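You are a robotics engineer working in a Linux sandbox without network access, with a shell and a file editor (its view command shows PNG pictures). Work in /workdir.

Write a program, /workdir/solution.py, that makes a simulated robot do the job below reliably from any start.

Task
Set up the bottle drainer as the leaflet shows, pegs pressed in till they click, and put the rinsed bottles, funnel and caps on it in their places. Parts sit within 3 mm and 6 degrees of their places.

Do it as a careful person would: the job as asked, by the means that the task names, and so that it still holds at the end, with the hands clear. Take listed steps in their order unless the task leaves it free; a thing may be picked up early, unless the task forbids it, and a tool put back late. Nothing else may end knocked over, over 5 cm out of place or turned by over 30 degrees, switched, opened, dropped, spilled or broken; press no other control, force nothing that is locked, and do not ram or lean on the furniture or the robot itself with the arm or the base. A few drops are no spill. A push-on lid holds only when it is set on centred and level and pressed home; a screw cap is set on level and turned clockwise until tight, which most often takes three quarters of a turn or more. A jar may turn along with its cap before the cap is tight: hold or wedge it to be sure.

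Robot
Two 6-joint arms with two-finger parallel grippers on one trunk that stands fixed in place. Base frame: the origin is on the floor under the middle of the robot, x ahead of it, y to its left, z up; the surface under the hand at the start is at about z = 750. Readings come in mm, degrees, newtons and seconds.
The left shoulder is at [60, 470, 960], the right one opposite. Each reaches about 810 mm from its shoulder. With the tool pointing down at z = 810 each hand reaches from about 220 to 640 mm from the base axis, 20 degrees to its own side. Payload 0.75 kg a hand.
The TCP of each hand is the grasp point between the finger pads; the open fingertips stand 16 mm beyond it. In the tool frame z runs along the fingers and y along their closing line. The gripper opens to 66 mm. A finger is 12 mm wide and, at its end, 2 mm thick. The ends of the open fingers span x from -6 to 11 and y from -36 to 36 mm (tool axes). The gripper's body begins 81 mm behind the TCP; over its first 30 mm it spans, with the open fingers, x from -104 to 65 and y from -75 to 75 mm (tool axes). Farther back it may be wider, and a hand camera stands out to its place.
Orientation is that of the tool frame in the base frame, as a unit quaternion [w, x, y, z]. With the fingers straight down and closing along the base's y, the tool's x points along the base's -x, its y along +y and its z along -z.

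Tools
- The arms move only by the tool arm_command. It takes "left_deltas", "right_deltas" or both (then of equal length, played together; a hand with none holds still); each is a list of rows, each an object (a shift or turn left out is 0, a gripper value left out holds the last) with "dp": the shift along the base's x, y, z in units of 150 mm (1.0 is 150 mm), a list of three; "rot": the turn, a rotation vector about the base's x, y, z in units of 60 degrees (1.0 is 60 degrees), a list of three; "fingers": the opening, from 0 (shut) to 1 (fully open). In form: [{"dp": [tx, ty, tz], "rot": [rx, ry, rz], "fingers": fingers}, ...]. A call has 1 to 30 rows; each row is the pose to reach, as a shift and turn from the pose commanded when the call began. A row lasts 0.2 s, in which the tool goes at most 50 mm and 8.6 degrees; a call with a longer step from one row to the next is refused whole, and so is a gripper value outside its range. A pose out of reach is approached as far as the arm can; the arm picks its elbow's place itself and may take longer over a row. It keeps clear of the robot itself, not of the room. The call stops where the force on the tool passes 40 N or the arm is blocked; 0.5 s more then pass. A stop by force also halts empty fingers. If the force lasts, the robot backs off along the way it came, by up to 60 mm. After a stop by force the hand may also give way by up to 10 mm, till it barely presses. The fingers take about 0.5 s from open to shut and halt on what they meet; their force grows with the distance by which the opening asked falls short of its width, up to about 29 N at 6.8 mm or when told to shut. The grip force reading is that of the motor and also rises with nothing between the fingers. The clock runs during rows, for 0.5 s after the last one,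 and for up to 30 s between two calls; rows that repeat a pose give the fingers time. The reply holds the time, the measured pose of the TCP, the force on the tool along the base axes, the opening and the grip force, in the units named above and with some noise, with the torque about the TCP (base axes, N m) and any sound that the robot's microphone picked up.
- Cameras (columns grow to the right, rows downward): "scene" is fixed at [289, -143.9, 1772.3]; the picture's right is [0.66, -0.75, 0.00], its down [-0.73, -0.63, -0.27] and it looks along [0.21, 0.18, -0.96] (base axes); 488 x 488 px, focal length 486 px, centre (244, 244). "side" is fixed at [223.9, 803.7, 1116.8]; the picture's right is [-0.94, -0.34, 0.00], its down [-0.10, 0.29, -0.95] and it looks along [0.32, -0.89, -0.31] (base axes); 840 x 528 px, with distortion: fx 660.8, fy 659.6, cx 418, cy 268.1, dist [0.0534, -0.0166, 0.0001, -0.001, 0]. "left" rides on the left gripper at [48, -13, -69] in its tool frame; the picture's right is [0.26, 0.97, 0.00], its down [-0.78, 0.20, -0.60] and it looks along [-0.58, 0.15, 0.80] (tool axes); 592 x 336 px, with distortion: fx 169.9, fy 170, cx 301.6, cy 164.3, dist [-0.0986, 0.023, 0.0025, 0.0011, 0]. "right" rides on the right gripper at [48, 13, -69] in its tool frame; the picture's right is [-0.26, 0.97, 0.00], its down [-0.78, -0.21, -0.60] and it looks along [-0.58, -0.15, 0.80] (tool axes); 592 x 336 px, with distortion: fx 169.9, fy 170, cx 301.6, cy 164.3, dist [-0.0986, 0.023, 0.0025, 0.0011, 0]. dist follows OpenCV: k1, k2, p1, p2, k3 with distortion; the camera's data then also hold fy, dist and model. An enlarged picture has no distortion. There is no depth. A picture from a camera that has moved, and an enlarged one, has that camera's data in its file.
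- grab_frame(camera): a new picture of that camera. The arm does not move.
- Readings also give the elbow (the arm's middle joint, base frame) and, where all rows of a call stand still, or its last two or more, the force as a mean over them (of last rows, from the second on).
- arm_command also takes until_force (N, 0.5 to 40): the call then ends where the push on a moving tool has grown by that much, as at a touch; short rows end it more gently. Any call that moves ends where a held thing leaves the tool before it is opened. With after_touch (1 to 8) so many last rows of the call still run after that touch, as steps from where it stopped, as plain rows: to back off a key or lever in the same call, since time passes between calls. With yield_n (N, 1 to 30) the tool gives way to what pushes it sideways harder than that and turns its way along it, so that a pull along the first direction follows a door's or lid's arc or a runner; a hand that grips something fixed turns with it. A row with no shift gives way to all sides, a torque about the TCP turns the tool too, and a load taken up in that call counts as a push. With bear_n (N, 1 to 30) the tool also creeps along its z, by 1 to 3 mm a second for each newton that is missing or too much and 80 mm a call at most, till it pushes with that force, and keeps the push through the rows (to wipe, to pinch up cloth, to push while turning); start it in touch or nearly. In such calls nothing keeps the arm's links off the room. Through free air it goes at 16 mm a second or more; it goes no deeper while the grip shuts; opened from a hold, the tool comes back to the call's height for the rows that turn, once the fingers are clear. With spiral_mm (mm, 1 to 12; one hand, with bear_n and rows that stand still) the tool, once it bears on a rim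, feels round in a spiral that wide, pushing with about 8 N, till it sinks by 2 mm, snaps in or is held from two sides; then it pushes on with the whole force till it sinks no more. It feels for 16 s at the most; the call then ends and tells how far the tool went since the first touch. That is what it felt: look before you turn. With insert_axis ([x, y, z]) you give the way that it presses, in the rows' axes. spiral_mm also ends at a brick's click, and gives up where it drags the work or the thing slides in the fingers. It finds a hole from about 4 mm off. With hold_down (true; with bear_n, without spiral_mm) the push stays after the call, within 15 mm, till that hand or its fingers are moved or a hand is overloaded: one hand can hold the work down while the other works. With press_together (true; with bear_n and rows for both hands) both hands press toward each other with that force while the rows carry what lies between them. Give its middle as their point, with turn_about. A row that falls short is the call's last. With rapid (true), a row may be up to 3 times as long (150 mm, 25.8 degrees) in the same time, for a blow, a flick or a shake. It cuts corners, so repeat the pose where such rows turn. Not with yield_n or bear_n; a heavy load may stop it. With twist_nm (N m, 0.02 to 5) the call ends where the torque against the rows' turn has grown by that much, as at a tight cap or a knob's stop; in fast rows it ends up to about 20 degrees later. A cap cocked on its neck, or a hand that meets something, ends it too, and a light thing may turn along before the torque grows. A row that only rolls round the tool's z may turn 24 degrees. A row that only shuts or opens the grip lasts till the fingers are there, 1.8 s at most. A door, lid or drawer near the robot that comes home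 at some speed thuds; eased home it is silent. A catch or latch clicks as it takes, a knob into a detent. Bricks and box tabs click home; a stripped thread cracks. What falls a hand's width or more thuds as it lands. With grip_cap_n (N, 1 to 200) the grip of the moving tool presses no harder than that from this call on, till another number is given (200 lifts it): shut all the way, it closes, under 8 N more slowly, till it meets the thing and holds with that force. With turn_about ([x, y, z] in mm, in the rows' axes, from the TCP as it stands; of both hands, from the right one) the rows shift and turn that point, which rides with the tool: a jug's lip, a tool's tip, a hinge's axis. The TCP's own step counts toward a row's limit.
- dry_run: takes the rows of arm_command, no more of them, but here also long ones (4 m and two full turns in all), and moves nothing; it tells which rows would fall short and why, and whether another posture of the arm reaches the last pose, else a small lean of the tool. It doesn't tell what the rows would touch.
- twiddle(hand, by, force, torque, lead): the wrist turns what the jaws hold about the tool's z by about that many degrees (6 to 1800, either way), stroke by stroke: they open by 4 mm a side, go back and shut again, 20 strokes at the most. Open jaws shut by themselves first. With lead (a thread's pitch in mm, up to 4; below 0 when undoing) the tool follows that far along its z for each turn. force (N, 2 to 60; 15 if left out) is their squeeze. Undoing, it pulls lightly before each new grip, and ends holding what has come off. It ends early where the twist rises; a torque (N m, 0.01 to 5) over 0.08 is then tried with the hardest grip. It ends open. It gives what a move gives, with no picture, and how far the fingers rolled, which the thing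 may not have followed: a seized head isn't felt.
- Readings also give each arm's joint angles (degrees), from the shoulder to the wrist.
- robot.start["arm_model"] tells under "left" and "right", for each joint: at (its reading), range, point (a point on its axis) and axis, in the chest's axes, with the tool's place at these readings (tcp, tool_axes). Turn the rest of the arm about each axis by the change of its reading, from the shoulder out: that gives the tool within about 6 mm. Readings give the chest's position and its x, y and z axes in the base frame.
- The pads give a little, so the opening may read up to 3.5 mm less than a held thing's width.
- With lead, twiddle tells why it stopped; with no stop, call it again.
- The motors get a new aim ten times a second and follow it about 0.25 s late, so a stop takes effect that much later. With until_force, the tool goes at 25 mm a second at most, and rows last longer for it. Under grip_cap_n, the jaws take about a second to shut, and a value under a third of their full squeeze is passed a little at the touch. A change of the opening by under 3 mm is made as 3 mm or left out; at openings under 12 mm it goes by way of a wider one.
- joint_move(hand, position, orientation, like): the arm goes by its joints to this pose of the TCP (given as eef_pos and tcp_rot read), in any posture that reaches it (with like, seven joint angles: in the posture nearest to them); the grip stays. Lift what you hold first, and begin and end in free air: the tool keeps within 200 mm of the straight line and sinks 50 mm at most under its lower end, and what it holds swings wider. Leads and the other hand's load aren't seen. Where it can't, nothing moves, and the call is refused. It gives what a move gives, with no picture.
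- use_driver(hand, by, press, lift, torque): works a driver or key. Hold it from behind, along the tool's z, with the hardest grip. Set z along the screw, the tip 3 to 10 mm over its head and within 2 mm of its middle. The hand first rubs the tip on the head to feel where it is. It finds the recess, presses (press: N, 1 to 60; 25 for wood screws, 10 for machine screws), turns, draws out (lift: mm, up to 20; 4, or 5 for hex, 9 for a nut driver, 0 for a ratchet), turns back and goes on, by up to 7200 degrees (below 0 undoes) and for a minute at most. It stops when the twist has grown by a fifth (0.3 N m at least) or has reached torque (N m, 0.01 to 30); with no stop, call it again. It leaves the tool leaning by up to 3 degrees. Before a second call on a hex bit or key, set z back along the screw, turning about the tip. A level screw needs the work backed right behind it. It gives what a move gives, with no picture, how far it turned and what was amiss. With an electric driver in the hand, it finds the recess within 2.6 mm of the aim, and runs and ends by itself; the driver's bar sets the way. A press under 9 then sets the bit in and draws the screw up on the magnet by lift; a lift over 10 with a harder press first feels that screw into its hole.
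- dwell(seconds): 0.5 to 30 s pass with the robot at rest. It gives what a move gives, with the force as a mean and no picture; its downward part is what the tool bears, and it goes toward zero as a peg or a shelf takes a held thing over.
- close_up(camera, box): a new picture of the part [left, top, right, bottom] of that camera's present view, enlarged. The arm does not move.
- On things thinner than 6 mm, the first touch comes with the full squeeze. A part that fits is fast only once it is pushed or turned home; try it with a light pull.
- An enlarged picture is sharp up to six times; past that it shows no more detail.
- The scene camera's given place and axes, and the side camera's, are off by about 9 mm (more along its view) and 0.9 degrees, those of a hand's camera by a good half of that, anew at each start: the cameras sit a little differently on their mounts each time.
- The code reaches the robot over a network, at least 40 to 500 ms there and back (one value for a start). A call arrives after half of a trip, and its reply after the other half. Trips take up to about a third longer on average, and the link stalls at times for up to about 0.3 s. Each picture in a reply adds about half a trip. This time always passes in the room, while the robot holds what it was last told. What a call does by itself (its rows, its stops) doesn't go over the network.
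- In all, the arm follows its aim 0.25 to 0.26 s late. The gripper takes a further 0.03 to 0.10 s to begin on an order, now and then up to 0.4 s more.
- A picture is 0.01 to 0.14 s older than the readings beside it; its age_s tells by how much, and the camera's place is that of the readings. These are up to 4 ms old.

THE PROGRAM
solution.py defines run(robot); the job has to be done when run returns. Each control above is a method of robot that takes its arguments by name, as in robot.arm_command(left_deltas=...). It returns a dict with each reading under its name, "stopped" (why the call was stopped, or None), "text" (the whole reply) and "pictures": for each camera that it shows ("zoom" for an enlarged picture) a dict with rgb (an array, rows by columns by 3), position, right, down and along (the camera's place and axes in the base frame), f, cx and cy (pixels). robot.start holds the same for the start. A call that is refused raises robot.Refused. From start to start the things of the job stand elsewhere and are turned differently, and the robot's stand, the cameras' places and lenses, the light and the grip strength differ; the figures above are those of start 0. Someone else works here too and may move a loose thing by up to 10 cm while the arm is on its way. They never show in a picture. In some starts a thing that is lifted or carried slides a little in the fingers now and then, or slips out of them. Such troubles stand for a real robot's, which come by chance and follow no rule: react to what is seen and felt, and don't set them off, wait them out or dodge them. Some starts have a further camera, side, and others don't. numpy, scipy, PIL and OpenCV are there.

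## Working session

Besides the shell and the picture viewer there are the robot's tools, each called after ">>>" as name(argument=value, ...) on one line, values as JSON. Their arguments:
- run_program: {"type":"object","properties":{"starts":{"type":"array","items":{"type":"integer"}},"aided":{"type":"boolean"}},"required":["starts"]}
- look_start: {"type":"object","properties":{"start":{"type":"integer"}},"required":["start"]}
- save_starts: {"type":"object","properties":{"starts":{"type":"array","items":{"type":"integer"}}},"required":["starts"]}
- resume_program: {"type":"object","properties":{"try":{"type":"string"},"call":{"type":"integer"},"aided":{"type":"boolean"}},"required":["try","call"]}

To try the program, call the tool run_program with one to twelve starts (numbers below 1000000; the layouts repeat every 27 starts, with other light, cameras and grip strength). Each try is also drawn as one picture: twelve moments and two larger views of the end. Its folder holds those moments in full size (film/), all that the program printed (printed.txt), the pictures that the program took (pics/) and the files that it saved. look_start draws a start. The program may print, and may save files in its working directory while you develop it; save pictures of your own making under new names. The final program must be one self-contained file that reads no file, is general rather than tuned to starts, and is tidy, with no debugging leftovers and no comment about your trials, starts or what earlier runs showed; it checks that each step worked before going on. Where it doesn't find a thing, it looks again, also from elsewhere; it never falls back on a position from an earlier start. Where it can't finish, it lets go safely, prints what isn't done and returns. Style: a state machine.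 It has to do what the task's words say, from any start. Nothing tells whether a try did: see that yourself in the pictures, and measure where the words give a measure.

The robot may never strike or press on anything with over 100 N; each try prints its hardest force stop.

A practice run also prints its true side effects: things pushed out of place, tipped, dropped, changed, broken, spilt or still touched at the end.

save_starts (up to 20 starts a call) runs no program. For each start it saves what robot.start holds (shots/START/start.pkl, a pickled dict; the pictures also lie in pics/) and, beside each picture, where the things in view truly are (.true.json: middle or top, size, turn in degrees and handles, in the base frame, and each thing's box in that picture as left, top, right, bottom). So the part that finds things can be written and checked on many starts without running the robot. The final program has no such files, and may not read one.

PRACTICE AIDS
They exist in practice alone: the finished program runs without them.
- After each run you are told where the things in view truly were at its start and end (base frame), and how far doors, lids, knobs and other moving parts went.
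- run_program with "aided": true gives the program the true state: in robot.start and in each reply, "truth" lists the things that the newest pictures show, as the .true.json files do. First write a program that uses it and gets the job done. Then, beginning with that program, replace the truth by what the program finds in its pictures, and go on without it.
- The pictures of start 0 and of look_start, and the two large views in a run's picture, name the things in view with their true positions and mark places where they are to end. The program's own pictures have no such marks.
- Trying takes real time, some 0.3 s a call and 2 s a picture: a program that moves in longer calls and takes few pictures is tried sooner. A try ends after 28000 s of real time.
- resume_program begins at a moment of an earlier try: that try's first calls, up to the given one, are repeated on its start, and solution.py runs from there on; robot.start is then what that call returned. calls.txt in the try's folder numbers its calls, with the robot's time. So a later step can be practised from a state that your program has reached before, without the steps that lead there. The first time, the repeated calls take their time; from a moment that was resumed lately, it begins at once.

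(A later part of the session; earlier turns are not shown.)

View /workdir/runs/018_start4/film.png

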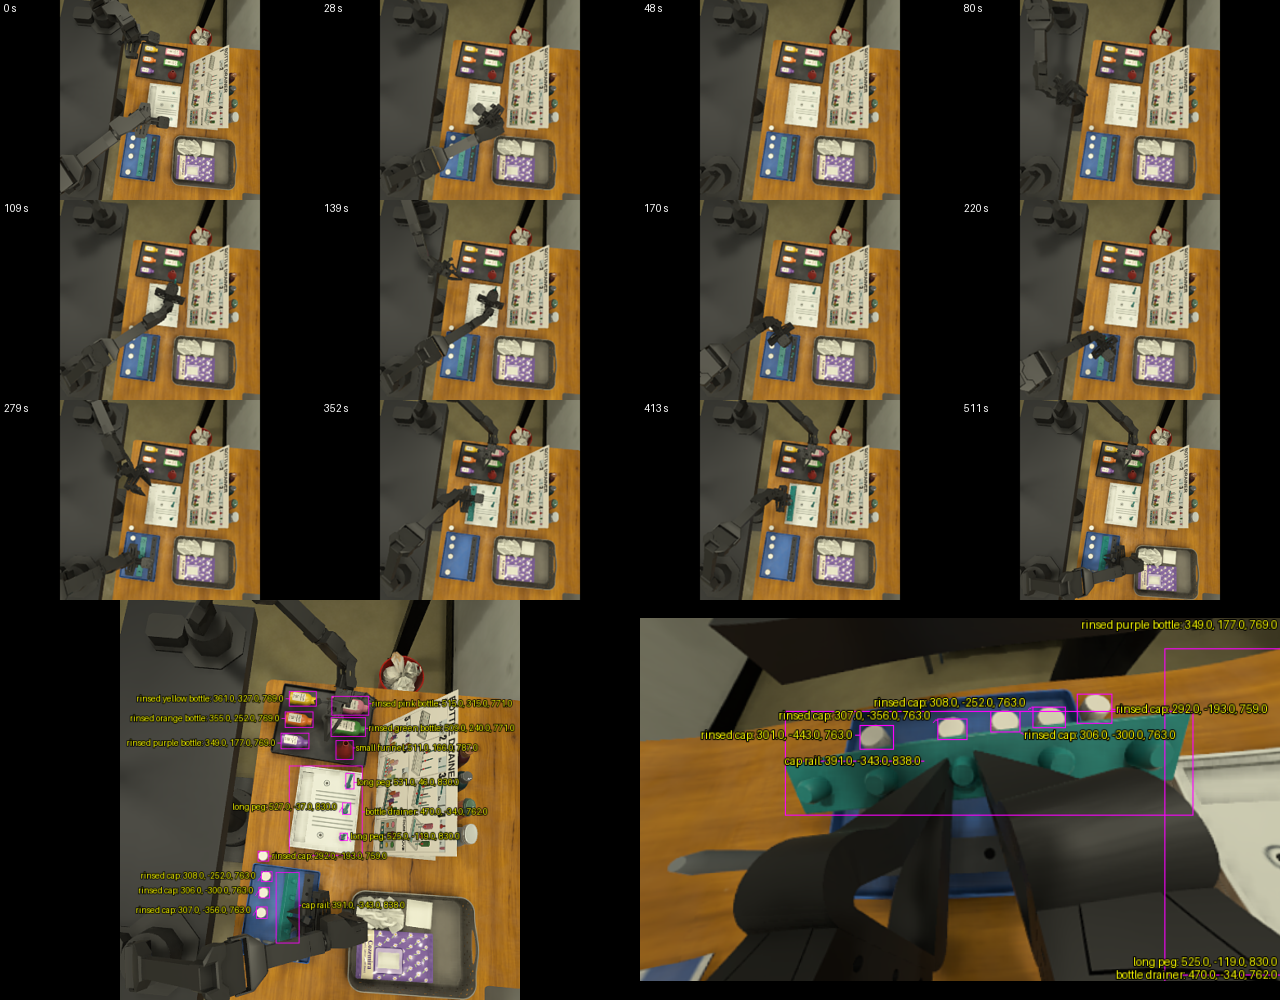

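```bash
cd /workdir/src; wc -l *; cat a_geometry.py b_shapes.py
```

```text
  104 a_geometry.py
  181 b_shapes.py
  213 c_vision.py
  255 d_arm.py
  351 e_plan.py
  184 f_eyes.py
  403 g_job.py
 1691 total
"""Sets up the bottle drainer and loads it with the bottles, the funnel and the caps.

Lengths are in mm and angles in degrees. Poses are 4x4 matrices, or stacks of them.
"""
import copy
from collections import namedtuple

import cv2
import numpy as np
from scipy.optimize import least_squares
from scipy.spatial.distance import cdist
from scipy.spatial.transform import Rotation

X, Y, Z = 0, 1, 2


class Trouble(Exception):
    """A step did not work."""


# ---------------------------------------------------------------- geometry

def shift(*offset):
    offset = np.asarray(offset[0] if len(offset) == 1 else offset, float)
    pose = np.zeros(offset.shape[:-1] + (4, 4)) + np.eye(4)
    pose[..., :3, 3] = offset
    return pose


def spin(axis, degrees):
    angle, i, j = np.radians(degrees), (axis + 1) % 3, (axis + 2) % 3
    pose = np.zeros(np.shape(angle) + (4, 4)) + np.eye(4)
    pose[..., i, i] = pose[..., j, j] = np.cos(angle)
    pose[..., j, i], pose[..., i, j] = np.sin(angle), -np.sin(angle)
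    return pose


def twist(vector):
    """The pose for a shift and a rotation vector."""
    vector = np.array(vector, float)
    pose = shift(vector[..., :3])
    turns = Rotation.from_rotvec(vector[..., 3:].reshape(-1, 3), degrees=True)
    pose[..., :3, :3] = turns.as_matrix().reshape(pose.shape[:-2] + (3, 3))
    return pose


def untwist(pose):
    turns = Rotation.from_matrix(pose[..., :3, :3].reshape(-1, 3, 3)).as_rotvec(degrees=True)
    return np.concatenate([at(pose), turns.reshape(at(pose).shape)], -1)


def inv(pose):
    return np.linalg.inv(pose)


def at(pose):
    return pose[..., :3, 3]


def carry(pose, points):
    return np.asarray(points, float) @ np.swapaxes(pose[..., :3, :3], -1, -2) + at(pose)[..., None, :]


def norm(vectors):
    return np.linalg.norm(vectors, axis=-1)


def change(first, second):
    """Shift and turn from one pose to another, along the world's axes."""
    step = untwist(second @ inv(first))
    step[..., :3] = at(second) - at(first)
    return step


def moved(pose, step):
    step = np.asarray(step, float)
    return shift(at(pose)) @ twist(step) @ shift(-at(pose)) @ pose


def between(first, second, count):
    return moved(first, np.linspace(0, 1, count + 1)[1:, None] * change(first, second))


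def yaw(pose):
    return np.degrees(np.arctan2(pose[1, 0], pose[0, 0]))


def level(pose, height):
    return shift(pose[0, 3], pose[1, 3], height) @ spin(Z, yaw(pose))


def aimed(heading, tilt, roll=0.0):
    """A tool attitude: fingers tilted from straight down toward a heading."""
    return spin(Z, heading) @ spin(Y, 180.0 - np.asarray(tilt)) @ spin(Z, roll)


def ramp(value, low, high):
    return np.clip((value - low) / (high - low), 0, 1)


def grid(*axes):
    return np.stack(np.meshgrid(*axes, indexing='ij'), -1).reshape(-1, len(axes)).astype(float)


# ---------------------------------------------------------------- the things

TABLE, DECK, TRAY = 750.0, 770.5, 754.0
HUES = {'teal': (181, 16, .2), 'green': (112, 22, .2), 'orange': (22, 6.5, .36), 'pink': (344, 13, .2),
        'purple': (271, 20, .2), 'yellow': (47, 8, .46), 'red': (4, 10, .3), 'blue': (220, 14, .2)}


def likeness(rgb, colour):
    """How well white-balanced pixels match a colour, from 0 to 1."""
    hue, strength, value = np.moveaxis(cv2.cvtColor(rgb, cv2.COLOR_RGB2HSV), -1, 0)
    if colour == 'white':
        return ramp(strength, .34, .22) * ramp(value, .42, .56)
    if colour == 'grey':
        return ramp(strength, .3, .18) * ramp(value, .2, .3) * ramp(value, .82, .68)
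    if colour == 'black':
        return ramp(strength, .42, .3) * ramp(value, .55, .42)
    middle, width, pale = HUES[colour]
    off = np.abs((hue - middle + 180) % 360 - 180)
    return ramp(off, 1.3 * width, .7 * width) * ramp(strength, pale - .06, pale + .06) * ramp(value, .1, .18)


class Solid:
    """A box whose upright edges are rounded, as an obstacle."""

    def __init__(self, pose, half, radius=0.0):
        self.pose, self.half, self.radius = pose, np.array(half, float), radius

    def placed(self, pose):
        return Solid(pose @ self.pose, self.half, self.radius)

    def distance(self, points):
        over = np.abs((points - at(self.pose)) @ self.pose[:3, :3]) - self.half
        x, y, z = over[..., X] + self.radius, over[..., Y] + self.radius, over[..., Z]
        side = np.hypot(np.maximum(x, 0), np.maximum(y, 0)) + np.minimum(np.maximum(x, y), 0) - self.radius
        return np.hypot(np.maximum(side, 0), np.maximum(z, 0)) + np.minimum(np.maximum(side, z), 0)


def block(xs, ys, zs):
    limits = np.array([xs, ys, zs], float)
    return Solid(shift(limits.mean(1)), (limits[:, 1] - limits[:, 0]) / 2)


def open_box(x, y, wall, low, floor, rim):
    solids = [block((-x, x), (-y, y), (low, floor))]
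    for way in (1, -1):
        solids.append(block(sorted((way * x, way * (x - wall))), (-y, y), (low, rim)))
        solids.append(block((-x, x), sorted((way * y, way * (y - wall))), (low, rim)))
    return solids


class Piece:
    """A convex body, given by cross-sections (height, half depth, half width, squareness)."""

    def __init__(self, sections, y=0.0):
        angle = np.radians(np.arange(0, 360, 7.5))
        circle = np.c_[np.cos(angle), np.sin(angle)]
        rings = [np.c_[circle / np.linalg.norm(circle, power, axis=1)[:, None] * [a, b] + [0, y], z + 0 * angle]
                 for z, a, b, power in sections]
        self.corners = np.concatenate(rings)
        self.solids, self.balls = [], []
        for low, high in zip(sections, sections[1:]):
            cuts = np.linspace(low, high, 2 + int(abs(high[2] - low[2]) // 7))
            for (z0, a0, b0, _), (z1, a1, b1, power) in zip(cuts, cuts[1:]):
                a, b = max(a0, a1), max(b0, b1)
                self.solids.append(Solid(shift(0, y, (z0 + z1) / 2), (a, b, (z1 - z0) / 2), a * min(1, 2.2 / power)))
        heights, depths, widths = np.array(sections, float).T[:3]
        for z in np.linspace(heights[0], heights[-1], 2 + int(np.ptp(heights) // 7)):
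            a, b = np.interp(z, heights, depths), np.interp(z, heights, widths)
            size = min(a, 4.0)
            count = 1 if b < 6 else int(b // 2) + 4
            turn = np.arange(count) * 2 * np.pi / count
            size = a if count == 1 else size
            height = np.clip(z, heights[0] + size, max(heights[-1] - size, heights[0] + size))
            self.balls += [((a - size) * np.cos(t), y + (b - size) * np.sin(t), height, size) for t in turn]


class Slab:
    """A box, which is recognised by its top face."""

    def __init__(self, half_x, half_y, low, high):
        xs, ys = np.linspace(-half_x, half_x, 9), np.linspace(-half_y, half_y, 13)
        self.corners = np.r_[grid(xs, ys[[0, -1]], [high]), grid(xs[[0, -1]], ys, [high])]
        self.solids = [block((-half_x, half_x), (-half_y, half_y), (low, high))]
        self.balls = grid([5 - half_x, half_x - 5], np.linspace(5 - half_y, half_y - 5, 21), [low + 5], [5])


def turned(*profile, y=0.0):
    return Piece([(z, radius, radius, 2) for z, radius in profile], y)


class Shape:
    """A thing's form. Its z points up when it is in its place; turns are those that leave it the same."""

    def __init__(self, kind, pieces, turns, width=0.0, marks=None):
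        self.kind, self.pieces, self.width, self.marks = kind, pieces, width, marks
        self.turns = spin(Z, np.arange(turns) * 360.0 / turns)
        self.round, self.soft = turns > 2, kind in ('bottle', 'cap')
        self.solids = [solid for piece in pieces for solid in piece.solids]
        self.balls = np.concatenate([piece.balls for piece in pieces])
        self.corners = np.concatenate([piece.corners for piece in pieces])
        self.top = self.corners[:, Z].max()
        self.middle = (self.corners.min(0) + self.corners.max(0)) / 2


def peg(length):
    return Shape('peg', [turned((-12, 2.8), (-10, 3.9), (0, 3.9)), turned((0, 8), (3, 8), (6.5, 4.6)),
                         turned((6, 4.6), (length - 4.5, 4.6), (length, 2.7))], 24, 9)


def bottle(length, depth, width):
    a, b = depth / 2, width / 2
    body = Piece([(12.4, 11.5, 11.5, 2), (18.7, a - 1, b - 3.6, 2.3), (27, a, b, 2.55),
                  (length - 2, a, b, 2.55), (length, a - 2, b - 2, 2.55)])
    return Shape('bottle', [turned((0, 11.5), (13, 11.5)), body], 2, width)


def deck_marks():
    """Edges of the print on the deck: points, and directions from white to dark."""
    angle = np.arange(16) * np.pi / 8
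    out = np.c_[np.cos(angle), np.sin(angle), 0 * angle]
    marks = [(hole + radius * out, way * out) for hole in HOLES for radius, way in ((10.2, -1), (8, 1), (4.4, -1))]
    for y in np.outer([1, -1], [27.8, 41, 54.2]).ravel():
        for way in (1, -1):
            marks.append((grid(np.linspace(-32, 80, 10), [y - 2 * way], [0]), np.tile([0, way, 0], (10, 1))))
    return [np.concatenate(column) for column in zip(*marks)]


HOLES = grid([58, -8], [82, 0, -82], [0])
STUDS = [88.0, 44.0, 0.0, -44.0, -88.0]
TROUGH_X, TROUGH_DEPTH, RAIL_HEIGHT = -70.0, 8.0, 16.0
DRAINER = Shape('drainer', [Slab(98.2, 128.2, 0, 5)], 1, marks=deck_marks())
LONG_PEG, SHORT_PEG = peg(132), peg(96)
BIG_BOTTLE, SMALL_BOTTLE = bottle(121, 34.4, 48), bottle(85, 31.4, 40)
FUNNEL = Shape('funnel', [turned((0, 28.5), (6, 28.5), (38, 9)), turned((37, 9), (66, 9))], 24, 18)
CAP = Shape('cap', [turned((0, 14.7), (16.5, 14.7), (18, 13.3))], 24, 29.5)
RAIL = Shape('rail', [Slab(16.8, 109.8, 0, RAIL_HEIGHT)] + [turned((16, 7), (26, 7), (29, 5), y=y) for y in STUDS], 2, 14)
HOLDER = Shape('holder', [Slab(13, 118, -16, 0)], 2)
PARTS_TRAY = Shape('tray', [Slab(104, 131, -12, 0)], 2)
BOTTLE_TRAY = Shape('tray', [Slab(154, 123, -12, 0)], 2)
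TRAY_RIM, HOLDER_TOP, MOUTH_HEIGHT = 766.0, 770.0, 13.0


class Thing:
    """A part of the job.

    place is where it belongs on the deck, on top of base, and seat where it was put there. While it is loose,
    pose is where it lies, and slot a peg's spot along the holder. home is where it was last taken from.
    """

    def __init__(self, name, shape, colour, place, base=None):
        self.name, self.shape, self.colour, self.place, self.base = name, shape, colour, place, base
        self.pose = self.seat = self.home = self.slot = None
        self.done, self.tries = False, 0

    def miss(self):
        """How far the seat is from the place, in mm and in degrees."""
        off = inv(self.place) @ self.seat
        ends = np.outer([0, self.shape.top], [0, 0, 1])
        turn = np.degrees(np.arccos(min(off[Z, Z], 1)))
        if not self.shape.round:
            turn = norm(untwist(off @ self.shape.turns)[:, 3:]).min()
        return norm(carry(off, ends) - ends).max(), turn


def leaflet():
    """The parts in the order of the leaflet."""
    sides = 'left', 'middle', 'right'
    back = [Thing(f'{side} long peg', LONG_PEG, 'teal', shift(hole)) for side, hole in zip(sides, HOLES[:3])]
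    front = [Thing(f'{side} short peg', SHORT_PEG, 'grey', shift(hole)) for side, hole in zip(sides, HOLES[3:])]
    for k, thing in enumerate(back + front):
        thing.slot = 100.0 - 40 * k
    rail = Thing('cap rail', RAIL, 'teal', shift(TROUGH_X, 0, -TROUGH_DEPTH))
    things = back + [rail] + front + [Thing('funnel', FUNNEL, 'red', back[1].place, back[1])]
    for colour, shape, base in (('green', BIG_BOTTLE, back[2]), ('pink', BIG_BOTTLE, back[0]),
                                ('purple', SMALL_BOTTLE, front[1]), ('orange', SMALL_BOTTLE, front[0]),
                                ('yellow', SMALL_BOTTLE, front[2])):
        things.append(Thing(f'{colour} bottle', shape, colour, base.place @ shift(0, 0, MOUTH_HEIGHT), base))
    return things + [Thing(f'cap {k + 1}', CAP, 'white', rail.place @ shift(0, y, RAIL_HEIGHT), rail)
                     for k, y in enumerate(STUDS)]
```

```bash
cd /workdir/src; cat c_vision.py
```

```text
# ---------------------------------------------------------------- seeing

def camera_pose(picture):
    pose = shift(picture['position'])
    pose[:3, :3] = Rotation.from_matrix(np.transpose([picture[k] for k in ('right', 'down', 'along')])).as_matrix()
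    return pose


def lens(picture):
    return np.array([[picture['f'], 0, picture['cx'] - .5],
                     [0, picture.get('fy', picture['f']), picture['cy'] - .5], [0, 0, 1]])


class View:
    """A white-balanced picture without distortion, and where it was taken from."""

    def __init__(self, picture, pose, white):
        self.lens, self.pose, rgb = lens(picture), pose, picture['rgb']
        if 'dist' in picture:
            rgb = cv2.undistort(rgb, self.lens, np.array(picture['dist'], float))
        self.raw = rgb
        self.rgb = (rgb / np.asarray(white)).astype(np.float32)
        self.size = np.array(rgb.shape[1::-1])
        self.hidden = np.zeros(rgb.shape[:2], np.uint8)

    def project(self, points):
        """Pixels and depths of points in the world."""
        local = (points - at(self.pose)) @ self.pose[:3, :3]
        depth = np.maximum(local[..., Z], 1e-3)
        return (local @ self.lens.T)[..., :2] / depth[..., None], depth

    def back(self, pixels, height):
        """Where the rays through some pixels meet a level plane."""
        rays = np.c_[pixels, np.ones(len(pixels))] @ (self.pose[:3, :3] @ inv(self.lens)).T
        return at(self.pose) + rays * ((height - self.pose[2, 3]) / rays[:, Z])[:, None]

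    def sample(self, pixels, image=None):
        pixels = np.clip(pixels, -1e4, 1e4).astype(np.float32)
        return cv2.remap(self.rgb if image is None else image, pixels[..., 0], pixels[..., 1], cv2.INTER_LINEAR)

    def paint(self, mask, corners):
        pixels, depth = self.project(corners)
        if (depth > 12).sum() > 2:
            hull = cv2.convexHull(np.round(pixels[depth > 12] * 16).astype(np.int32))
            cv2.fillConvexPoly(mask, hull, 1, shift=4)

    def silhouette(self, shape, pose):
        mask = np.zeros_like(self.hidden)
        for piece in shape.pieces:
            self.paint(mask, carry(pose, piece.corners))
        return mask

    def masked(self, cover, margin):
        view = copy.copy(self)
        view.hidden = self.hidden | cv2.dilate(cover, np.ones((margin, margin)))
        return view

    def hide_balls(self, balls):
        pixels, depth = self.project(balls[:, :3])
        for pixel, far, radius in zip(pixels, depth, balls[:, 3]):
            if far > 2 * radius + 12 and np.abs(pixel).max() < 1e4:
                cv2.circle(self.hidden, (int(pixel[0]), int(pixel[1])), int(self.lens[0, 0] * radius / far) + 1, 1, -1)

    def shows(self, pixels, depth):
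        inside = (pixels > 4).all(-1) & (pixels < self.size - 5).all(-1) & (depth > 20)
        column, row = np.clip(pixels, 0, self.size - 1).astype(int).T
        return inside & (self.hidden[row, column] == 0)


def around(shape, pose, margin):
    """Points that enclose a thing."""
    box = grid(*np.transpose([shape.corners.min(0), shape.corners.max(0)]))
    return (carry(pose, box)[:, None] + margin * np.r_[np.eye(3), -np.eye(3)]).reshape(-1, 3)


def outline(view, shape, pose, with_marks):
    """Points on a thing's visible contour (in its own frame) and their outward normals in the picture."""
    points, ahead, hulls = [], [], []
    for piece in shape.pieces:
        pixels, depth = view.project(carry(pose, piece.corners))
        pixels, corners = pixels[depth > 12].astype(np.float32), piece.corners[depth > 12]
        if len(corners) < 3:
            continue
        order = cv2.convexHull(pixels, clockwise=False, returnPoints=False)[:, 0]
        loop = corners[np.r_[order, order[0]]]
        length = np.r_[0, np.cumsum(norm(np.diff(loop, axis=0)))]
        along = np.arange(.5, length[-1] - .5, max(1.5, length[-1] / 160))
        points.append(np.transpose([np.interp(along, length, c) for c in loop.T]))
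        ahead.append(np.transpose([np.interp(along + .5, length, c) - np.interp(along - .5, length, c)
                                   for c in loop.T]))
    if not points:
        return np.zeros((0, 3)), np.zeros((0, 2))
    points, ahead = np.concatenate(points), np.concatenate(ahead)
    contour = len(points)
    if with_marks and shape.marks is not None:
        points, ahead = np.r_[points, shape.marks[0]], np.r_[ahead, np.cross(shape.marks[1], [0, 0, 1])]
    pixels, depth = view.project(carry(pose, points))
    tangent = view.project(carry(pose, points + .3 * ahead))[0] - pixels
    normals = tangent[:, ::-1] * [1, -1] / np.maximum(norm(tangent), 1e-9)[:, None]
    covered = view.sample((pixels + 2 * normals)[None], view.silhouette(shape, pose))[0] > 0
    covered[contour:] = False
    keep = view.shows(pixels, depth) & ~covered
    return points[keep], normals[keep]


def find_edges(view, pixels, normals, reach, colour):
    """Looks along each normal for the edge of a colour: offsets in pixels, and how sure each is."""
    steps = np.arange(-24, 25)
    step = np.maximum(reach / 19, .3)
    rgb = view.sample(pixels[:, None] + (step[:, None] * steps)[..., None] * normals[:, None])
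    alike = cv2.blur(likeness(rgb, colour), (5, 1))
    smooth = cv2.GaussianBlur(rgb, (5, 1), 1.1)
    middle = np.arange(5, 44)
    inner, outer = smooth[:, middle - 2], smooth[:, middle + 2]
    contrast = norm(inner - outer)
    peak = np.zeros(contrast.shape, bool)
    peak[:, 1:-1] = (contrast[:, 1:-1] >= contrast[:, :-2]) & (contrast[:, 1:-1] > contrast[:, 2:])
    if colour == 'white':
        peak &= inner.min(-1) > outer.min(-1) - .12
    offsets = step[:, None] * steps[middle]
    score = peak * contrast / (contrast + .1) * alike[:, middle - 4] * (1 - .55 * alike[:, middle + 4])
    best = np.clip((score * np.exp(-.7 * (offsets / np.maximum(reach, 1.5)[:, None]) ** 2)).argmax(1), 1, 37)
    rows = np.arange(len(best))
    before, top, after = (contrast[rows, best + k] for k in (-1, 0, 1))
    fine = np.clip((before - after) / (2 * (before - 2 * top + after) - 1e-9), -.5, .5)
    return offsets[rows, best] + fine * step, score[rows, best]


class Fit:
    """Moves a thing's model till its contour lies on the edges in some views.

    spread tells how far the guess may be off along and about the axes of the frame `about`, and play how far the
    other views may disagree with the first. pose is the result in the first view and far that in the others;
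    support is the share of the visible contour that was found.
    """

    def __init__(self, views, shape, colour, guess, spread, about=None, reach=6.0, play=(.01, .01), squeeze=np.eye(4)):
        about = shift(carry(guess, [shape.middle])[0]) if about is None else about
        self.step, self.spread = np.zeros(12), np.r_[spread, np.repeat(play, 3)]
        self.place = lambda step: about @ twist(step) @ inv(about) @ guess @ squeeze
        shares = [np.c_[np.eye(6), np.eye(6) * (k > 0)] for k in range(len(views))]
        reaches = [reach]
        while reaches[-1] > 1.3:
            reaches.append(reaches[-1] * .6)
        for reach in [reach] + reaches + reaches[-1:]:
            edges = [self.edges(view, share, shape, colour, reach) for view, share in zip(views, shares)]
            for _ in range(4):
                self.improve([edge for edge in edges if edge])
        self.seen = sum(len(edge[2]) for edge in edges if edge)
        self.support = self.found / max(self.seen, 1)
        self.pose, self.far = (self.place(share @ self.step) @ inv(squeeze) for share in (shares[0], shares[-1]))
        if shape.round:
            turn = spin(Z, -yaw(inv(guess) @ self.pose))
            self.pose, self.far = self.pose @ turn, self.far @ turn

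    def edges(self, view, share, shape, colour, reach):
        pose = self.place(share @ self.step)
        points, normals = outline(view, shape, pose, reach < 3)
        if not len(points):
            return None
        pixels, depth = view.project(carry(pose, points))
        reach = reach * view.lens[0, 0] / depth
        offsets, sure = find_edges(view, pixels, normals, reach, colour)
        return view, share, points, normals, pixels + offsets[:, None] * normals, sure, np.maximum(reach / 3, .5)

    def improve(self, edges):
        self.found, self.information, pull = 0, np.zeros((12, 12)), self.step / self.spread ** 2
        for view, share, points, normals, found, sure, scale in edges:
            poses = self.place(share @ self.step + np.r_[np.zeros((1, 6)), .01 * np.eye(6)])
            misses = ((view.project(carry(poses, points))[0] - found) * normals).sum(-1)
            slope = share.T @ (misses[1:] - misses[0]) / .01
            weight = ramp(sure, .1, .5) / (1 + (misses[0] / scale) ** 2) / (scale + .5) ** 2
            self.information += (slope * weight) @ slope.T
            pull += (slope * weight) @ misses[0]
            self.found += int(((sure > .15) & (np.abs(misses[0]) < 1.5 * scale + .3)).sum())
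        self.step = self.step - np.linalg.solve(self.information + np.diag(self.spread ** -2.), pull)


def spot(view, shape, colour, attitudes, middle, half, count=1):
    """Template search on a level plane: the best resting poses of a thing within a rectangle."""
    pitch = max(1.0, shape.top / 60, np.ptp(shape.corners[:, Y]) / 90)
    margin = norm(shape.corners - shape.middle).max() * 1.2 + 10
    found, alike = [], likeness(view.rgb, colour) * (view.hidden == 0)
    for attitude in attitudes:
        centre = carry(attitude, [shape.middle])[0]
        pose = shift(middle[X] - centre[X], middle[Y] - centre[Y], 0) @ attitude

        def plan(reach):
            xs, ys = (pitch * np.arange(-int(r / pitch), int(r / pitch) + 1) for r in reach)
            points = grid(middle[X] + xs, middle[Y] + ys, [centre[Z]])
            return view.project(points)[0].reshape(len(xs), len(ys), 2)
        inside = view.sample(plan([margin, margin]), view.silhouette(shape, pose).astype(np.float32))
        band = cv2.dilate(inside, np.ones((9, 9))) - inside
        template = inside / max(inside.sum(), 1) - .7 * band / max(band.sum(), 1)
        scores = cv2.matchTemplate(view.sample(plan(np.add(half, margin)), alike), template, cv2.TM_CCORR)
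        for _ in range(count):
            cell = np.array(np.unravel_index(scores.argmax(), scores.shape))
            offset = (cell - (np.array(scores.shape) - 1) / 2) * pitch
            found.append((float(scores.max()), shift(*offset, 0) @ pose))
            cv2.circle(scores, (int(cell[1]), int(cell[0])), int(22 / pitch), -1, -1)
    return sorted(found, key=lambda hit: -hit[0])


def whiteness(view, deck):
    """A camera's colour of white, from the deck."""
    points = carry(deck, grid(np.arange(-90, 90, 3), np.arange(-120, 120, 3), [0]))
    pixels, depth = view.project(points)
    rgb = view.sample(pixels[view.shows(pixels, depth)][None], view.raw)[0].astype(float)
    bright = np.percentile(rgb[:, 1], 70)
    plain = rgb[(rgb.max(1) < 250) & (rgb.min(1) > .65 * rgb.max(1)) & (rgb[:, 1] > .55 * bright)]
    return bright * (np.median(plain / plain[:, 1:2], 0) if len(plain) > 30 else np.array([1, 1, .9]))
```

```bash
cd /workdir/src; cat d_arm.py
```

```text
# ---------------------------------------------------------------- the arms

LIMITS = np.array([[-160, 160], [-95, 65], [40, 160], [-166, 166], [14, 120], [-166, 166]], float)
STIFFNESS = np.array([1.2, 3.3, 4.5, .8, .8, .5])     # N m per degree
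RUN_UP = np.array([1.2, 3.5, 1.5, 1.2, 1.2, 1.2])     # from how far a joint comes to rest repeatably
NIMBLE = np.array([1, .25, 1, .5, .5, .3])            # how well a joint takes small steps
ARM_FREEDOM = np.array([1, 1, 1, 2, 2, 4, 6, 6, 6, .7, .7, .7, 1.5, 1.5, 1.5])
OPEN = 66.0


def links(q):
    """Frames of the six joints and of the tool, from the shoulder."""
    q = np.moveaxis(np.asarray(q, float), -1, 0)
    frames = [spin(Z, q[0])]
    for step in (spin(Y, q[1]), shift(59.55, 0, 300) @ spin(Y, q[2]), shift(0, 0, 300) @ spin(Z, q[3]),
                 spin(Y, q[4]), spin(Z, q[5]), shift(0, 0, 199.74)):
        frames.append(frames[-1] @ step)
    return frames


def angles(tool):
    """Joint angles for a tool pose from the shoulder: elbow up, wrist bent forward. NaN if out of reach."""
    wrist = at(tool) - 199.74 * tool[..., :3, Z]
    upper, offset = np.hypot(59.55, 300), np.arctan2(59.55, 300)
    cosine = (norm(wrist) ** 2 - upper ** 2 - 300 ** 2) / (600 * upper)
    bend = np.arccos(np.where(np.abs(cosine) < 1, cosine, np.nan))
    lean = np.arctan2(norm(wrist[..., :2]), wrist[..., Z]) - np.arctan2(300 * np.sin(bend), upper + 300 * cosine)
    q = np.degrees([np.arctan2(wrist[..., Y], wrist[..., X]), lean - offset, bend + offset])
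    m = spin(Y, -q[1] - q[2]) @ spin(Z, -q[0]) @ tool
    hand = np.degrees([np.arctan2(m[..., Y, Z], m[..., X, Z]), np.arccos(np.clip(m[..., Z, Z], -1, 1)),
                       np.arctan2(m[..., Z, Y], -m[..., Z, X])])
    return np.moveaxis(np.concatenate([q, hand]), 0, -1)


def torques(q, point, force, joints=6):
    """Joint torques in N m from a force at a point, which is given from the shoulder."""
    frames = links(q)
    return np.array([np.cross(point - at(frame), force) @ frame[:3, axis] / 1000 * (k < joints)
                     for k, (frame, axis) in enumerate(zip(frames, (Z, Y, Y, Z, Y, Z)))])


def give(q):
    """By how much the joints sag under the arm's weight, and by how much their friction lets them trail."""
    frames = links(q)
    loads = ((at(frames[2]), 6.5, 2), (at(frames[3]), 5.5, 3), (carry(frames[6], [[-5, 0, -90]])[0], 6.5, 6))
    torque = sum(torques(q, point, [0, 0, -weight], joints) for point, weight, joints in loads)
    return (torque * [0, .18, .075, .67, .25, 5] + [0, .11, .146, 0, -.07, 0],
            np.abs(torque) * [0, .075, 0, 0, 0, 0] + [.15, .58, .3, .1, .18, .1])


def hand_balls(side, opening):
    """The gripper as balls (x, y, z, radius) in the tool frame."""
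    balls = []
    for z in (14.5, 12, 9, 5, 0, -6, -13, -22, -33, -45, -57):
        low, high, thick = (np.interp(-z, [-16, 0, 45, 60], values) for values in
                            ([-4, -8, -26, -23], [7, 11, 26, 23], [2, 8, 27, 22]))
        radius = thick / 2
        for x in np.linspace(low + radius, high - radius, int((high - low) / thick) + 1):
            balls += [(x, way * (opening / 2 + radius), z, radius) for way in (1, -1)]
    balls += list(grid([-32, -10, 12], np.linspace(-63, 63, 8), [-81], [14]))
    balls += [(52, -13 * side, -78, 15), (32, -8 * side, -83, 9), (-100, 0, -112, 27), (-68, 0, -122, 18),
              (-45, 0, -120, 18), (-8, 0, -115, 33), (0, 0, -150, 30), (0, 0, -180, 36), (0, 0, -205, 36)]
    return np.array(balls, float)


def carry_balls(pose, balls):
    centres = carry(pose, balls[:, :3])
    return np.concatenate([centres, np.broadcast_to(balls[:, 3:], centres.shape[:-1] + (1,))], -1)


class Arm:
    """One arm. Joint angles are as they are read; poses are the true ones, after calibration."""

    def __init__(self, robot, name):
        self.robot, self.name, self.side = robot, name, 1 if name == 'left' else -1
        self.shoulder = shift(60, 470 * self.side, 960)
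        self.errors = np.zeros(15)      # of the joints (6), the camera's mount (6) and the base (3)
        self.sounds, self.partner = '', None
        self.read(robot.start)
        self.mount = inv(self.shoulder @ links(self.q)[-1]) @ camera_pose(robot.start['pictures'][name])
        self.mount[:3, 3] = 47.7, -12.65 * self.side, -69.3
        self.aim, self.way, self.trim = self.q.copy(), np.zeros(6), np.zeros(6)
        self.held = self.grip = None    # the thing in the fingers and its pose in the tool frame
        self.bias = np.eye(4)           # takes a pose in the room to where this arm meets it, near its posture

    def read(self, reply):
        self.reply = reply
        self.sounds += ' '.join(line for line in reply['text'].splitlines() if line.startswith('heard'))
        self.opening = reply[self.name + '_opening']
        q = np.array(reply[self.name + '_joint angles'])[[0, 1, 3, 4, 5, 6]]
        q[[0, 3, 5]] *= -self.side
        tool = shift(reply[self.name + '_eef_pos'])
        tool[:3, :3] = Rotation.from_quat(np.roll(reply[self.name + '_tcp_rot'], -1)).as_matrix()
        poses = self.shoulder @ links(q + np.r_[np.zeros((1, 6)), .01 * np.eye(6)])[-1]
        misses = change(poses, tool) / [.1, .1, .1, .06, .06, .06]
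        slope = (misses[0] - misses[1:]) / .01
        self.q = q + np.linalg.solve(slope @ slope.T + np.eye(6) / .06 ** 2, slope @ misses[0])

    def frames(self, q, errors=None):
        errors = self.errors if errors is None else errors
        return [shift(errors[12:]) @ self.shoulder @ frame for frame in links(q + errors[:6])]

    def tool(self, q=None):
        return self.frames(self.q if q is None else q)[-1]

    def load(self):
        """The pose of the held thing."""
        return self.tool() @ self.grip

    def camera(self, q=None, errors=None):
        errors = self.errors if errors is None else errors
        return self.frames(self.q if q is None else q, errors)[-1] @ self.mount @ twist(errors[6:12])

    def joints(self, tool):
        return angles(inv(shift(self.errors[12:]) @ self.shoulder) @ tool) - self.errors[:6]

    def balls(self, q=None, opening=None, load=True):
        """The hand, what it holds and the forearm as balls in the world."""
        frames = self.frames(self.q if q is None else q)
        hand = hand_balls(self.side, self.opening if opening is None else opening)
        if load and self.held:
            hand = np.r_[hand, carry_balls(self.grip, self.held.shape.balls)]
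        forearm = grid([0], [0], np.arange(-300, -20, 45), [34])
        return np.concatenate([carry_balls(frames[-1], hand), carry_balls(frames[3], forearm)], -2)

    def send(self, path, opening=None, **options):
        """Commands a list of joint angles, in as many rows as they need."""
        rows = [self.aim]
        for q in path:
            for count in range(1, 200):
                part = np.linspace(rows[-1], q, count + 1)
                poses = links(part)[-1]
                steps = change(poses[:-1], poses[1:])
                if norm(steps[:, :3]).max() < 48 and norm(steps[:, 3:]).max() < 8.3:
                    break
            rows += list(part[1:])
        grip = {} if opening is None else {'fingers': float(np.clip(opening / OPEN, 0, 1))}
        while len(rows) > 1:
            poses = links(rows[:31])[-1]
            steps = change(poses[0], poses[1:])
            count = int(np.cumprod(norm(steps[:, 3:]) < 168).sum())
            deltas = [dict(grip, dp=list(step[:3] / 150), rot=list(step[3:] / 60)) for step in steps[:count]]
            reply = self.robot.arm_command(**{self.name + '_deltas': deltas}, **options)
            rows = rows[count:]
            self.aim = rows[0]
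            for arm in (self, self.partner):
                arm.read(reply)
            if reply['stopped']:
                for arm in (self, self.partner):
                    arm.rest_at(arm.q - give(arm.q)[0])
                raise Trouble(f'the {self.name} arm was stopped: {reply["stopped"]}')

    def rest_at(self, q):
        """Gives the arm an absolute aim, since a stopped call leaves the last one unknown."""
        tool = self.shoulder @ links(q)[-1]
        like = np.insert(q * [-self.side, 1, 1, -self.side, 1, -self.side], 2, 0)
        turn = np.roll(Rotation.from_matrix(tool[:3, :3]).as_quat(), 1)
        self.aim, self.way, self.trim = q.copy(), np.zeros(6), np.zeros(6)
        try:
            self.read(self.robot.joint_move(hand=self.name, position=list(at(tool)), orientation=list(turn),
                                            like=list(like)))
        except self.robot.Refused:
            self.aim = self.q.copy()

    def command(self, q):
        sag, trail = give(q)
        return q - sag + trail * self.way - self.trim

    def commands(self, path):
        """What takes the joints along a path, making up for sag and friction."""
        commands, last = [], self.q + self.aim - self.command(self.q)
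        for q in path:
            self.way = np.clip(self.way + (q - last) / .15, -1, 1)
            commands.append(self.command(q))
            last = q
        return np.array(commands)

    def follow(self, path, opening=None):
        self.send(self.commands(path), opening)

    def line(self, start, goal, pace):
        """Joint angles along a straight line of the tool, pace mm apart."""
        path = self.joints(between(start, goal, int(norm(at(goal) - at(start)) / pace) + 1))
        if not np.isfinite(path).all() or np.abs(np.diff(np.r_[[self.q], path], axis=0)).max() > 45:
            raise Trouble(f'the {self.name} arm cannot go straight there')
        return path

    def glide(self, offset, pace=8.0):
        """Shifts the tool along a straight line."""
        self.follow(self.line(self.tool(), shift(offset) @ self.tool(), pace))

    def steer(self, tool, pace=6.0):
        """Goes straight on to a pose, and notes by how much the joints miss it."""
        path = self.line(self.tool(), tool, pace)
        self.follow(np.r_[path, path[-1:]])
        self.trim = self.trim + .5 * np.clip(self.q - path[-1], -1, 1)

    def settle(self, tool, onward, within=1.2, rounds=2, path=(), opening=None):
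        """Brings the tool to rest at a pose, each joint arriving the way that it has to go on."""
        q, ahead = self.joints(tool), self.joints(shift(onward) @ tool)
        if not np.isfinite(q + ahead).all():
            raise Trouble(f'the {self.name} arm cannot reach there')
        way = np.where(np.abs(ahead - q) > .1, np.sign(ahead - q), 1.0)
        back = -way * RUN_UP
        away = at(self.tool(q + back + 2 * give(q)[1] * way)) - at(tool)
        back += (q - ahead) * max(0, (away @ onward / norm(onward) + 3) / norm(onward))
        for _ in range(rounds):
            self.way = way
            aim = self.command(q)
            path = [waypoint - give(waypoint)[0] for waypoint in path]
            self.send(path + [aim + back * k / 6 for k in (6, 6, 5, 4, 3, 2, 1, 0, 0)], opening)
            self.trim = self.trim + .6 * np.clip(self.q - q, -1.5, 1.5)
            path = ()
            if norm(at(self.tool()) - at(tool)) < within:
                break

    def creep(self, tool, point, within=.6, rounds=6):
        """Nudges the joints till a point in the tool frame is straight over or under where a tool pose has it."""
        weight = np.array([1, 1, .15, .6, .6, .3]) ** 2
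        for _ in range(rounds):
            poses = self.tool(self.q + np.r_[np.zeros((1, 6)), .01 * np.eye(6)])
            misses = change(poses @ shift(point), tool @ shift(point))
            if norm(misses[0, :2]) < within:
                break
            slope = (misses[0] - misses[1:]) / .01
            step = np.linalg.solve(slope * weight @ slope.T + np.diag((1.2 / NIMBLE) ** 2), slope * weight @ misses[0])
            step[1] = max(step[1], 0)
            way = np.clip(self.way + step / .1, -1, 1)
            nudge, self.way = .8 * step + .7 * give(self.q)[1] * (way - self.way), way
            self.send([self.aim + nudge] * 2)
        self.trim = self.trim + self.command(self.q) - self.aim

    def push(self, aims, point, forces):
        """Commands joint angles together with the deflections that press down at a point."""
        per_newton = torques(self.q + self.errors[:6], point - at(self.shoulder), [0, 0, -1]) / STIFFNESS
        self.send(aims + np.outer(forces, per_newton))

    def ease(self):
        """Stops pressing."""
        self.way, self.trim = np.zeros(6), np.zeros(6)
        self.send(np.linspace(self.aim, self.command(self.q), 4)[1:])

    def open(self, opening, rows=1):
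        self.send([self.aim] * rows, opening)

    def close(self, force=200):
        self.send([self.aim], 0, grip_cap_n=force)

    def holds(self, shape):
        return shape.width - (9 if shape.soft else 5) < self.opening < shape.width + 3

    def squeeze(self, shape, pose):
        """How the fingers flatten a soft thing at a pose, in the thing's frame."""
        grip = inv(self.tool()) @ pose
        return inv(grip) @ np.diag([1, min(1, (self.opening + 1.2) / shape.width) if shape.soft else 1, 1, 1]) @ grip
```

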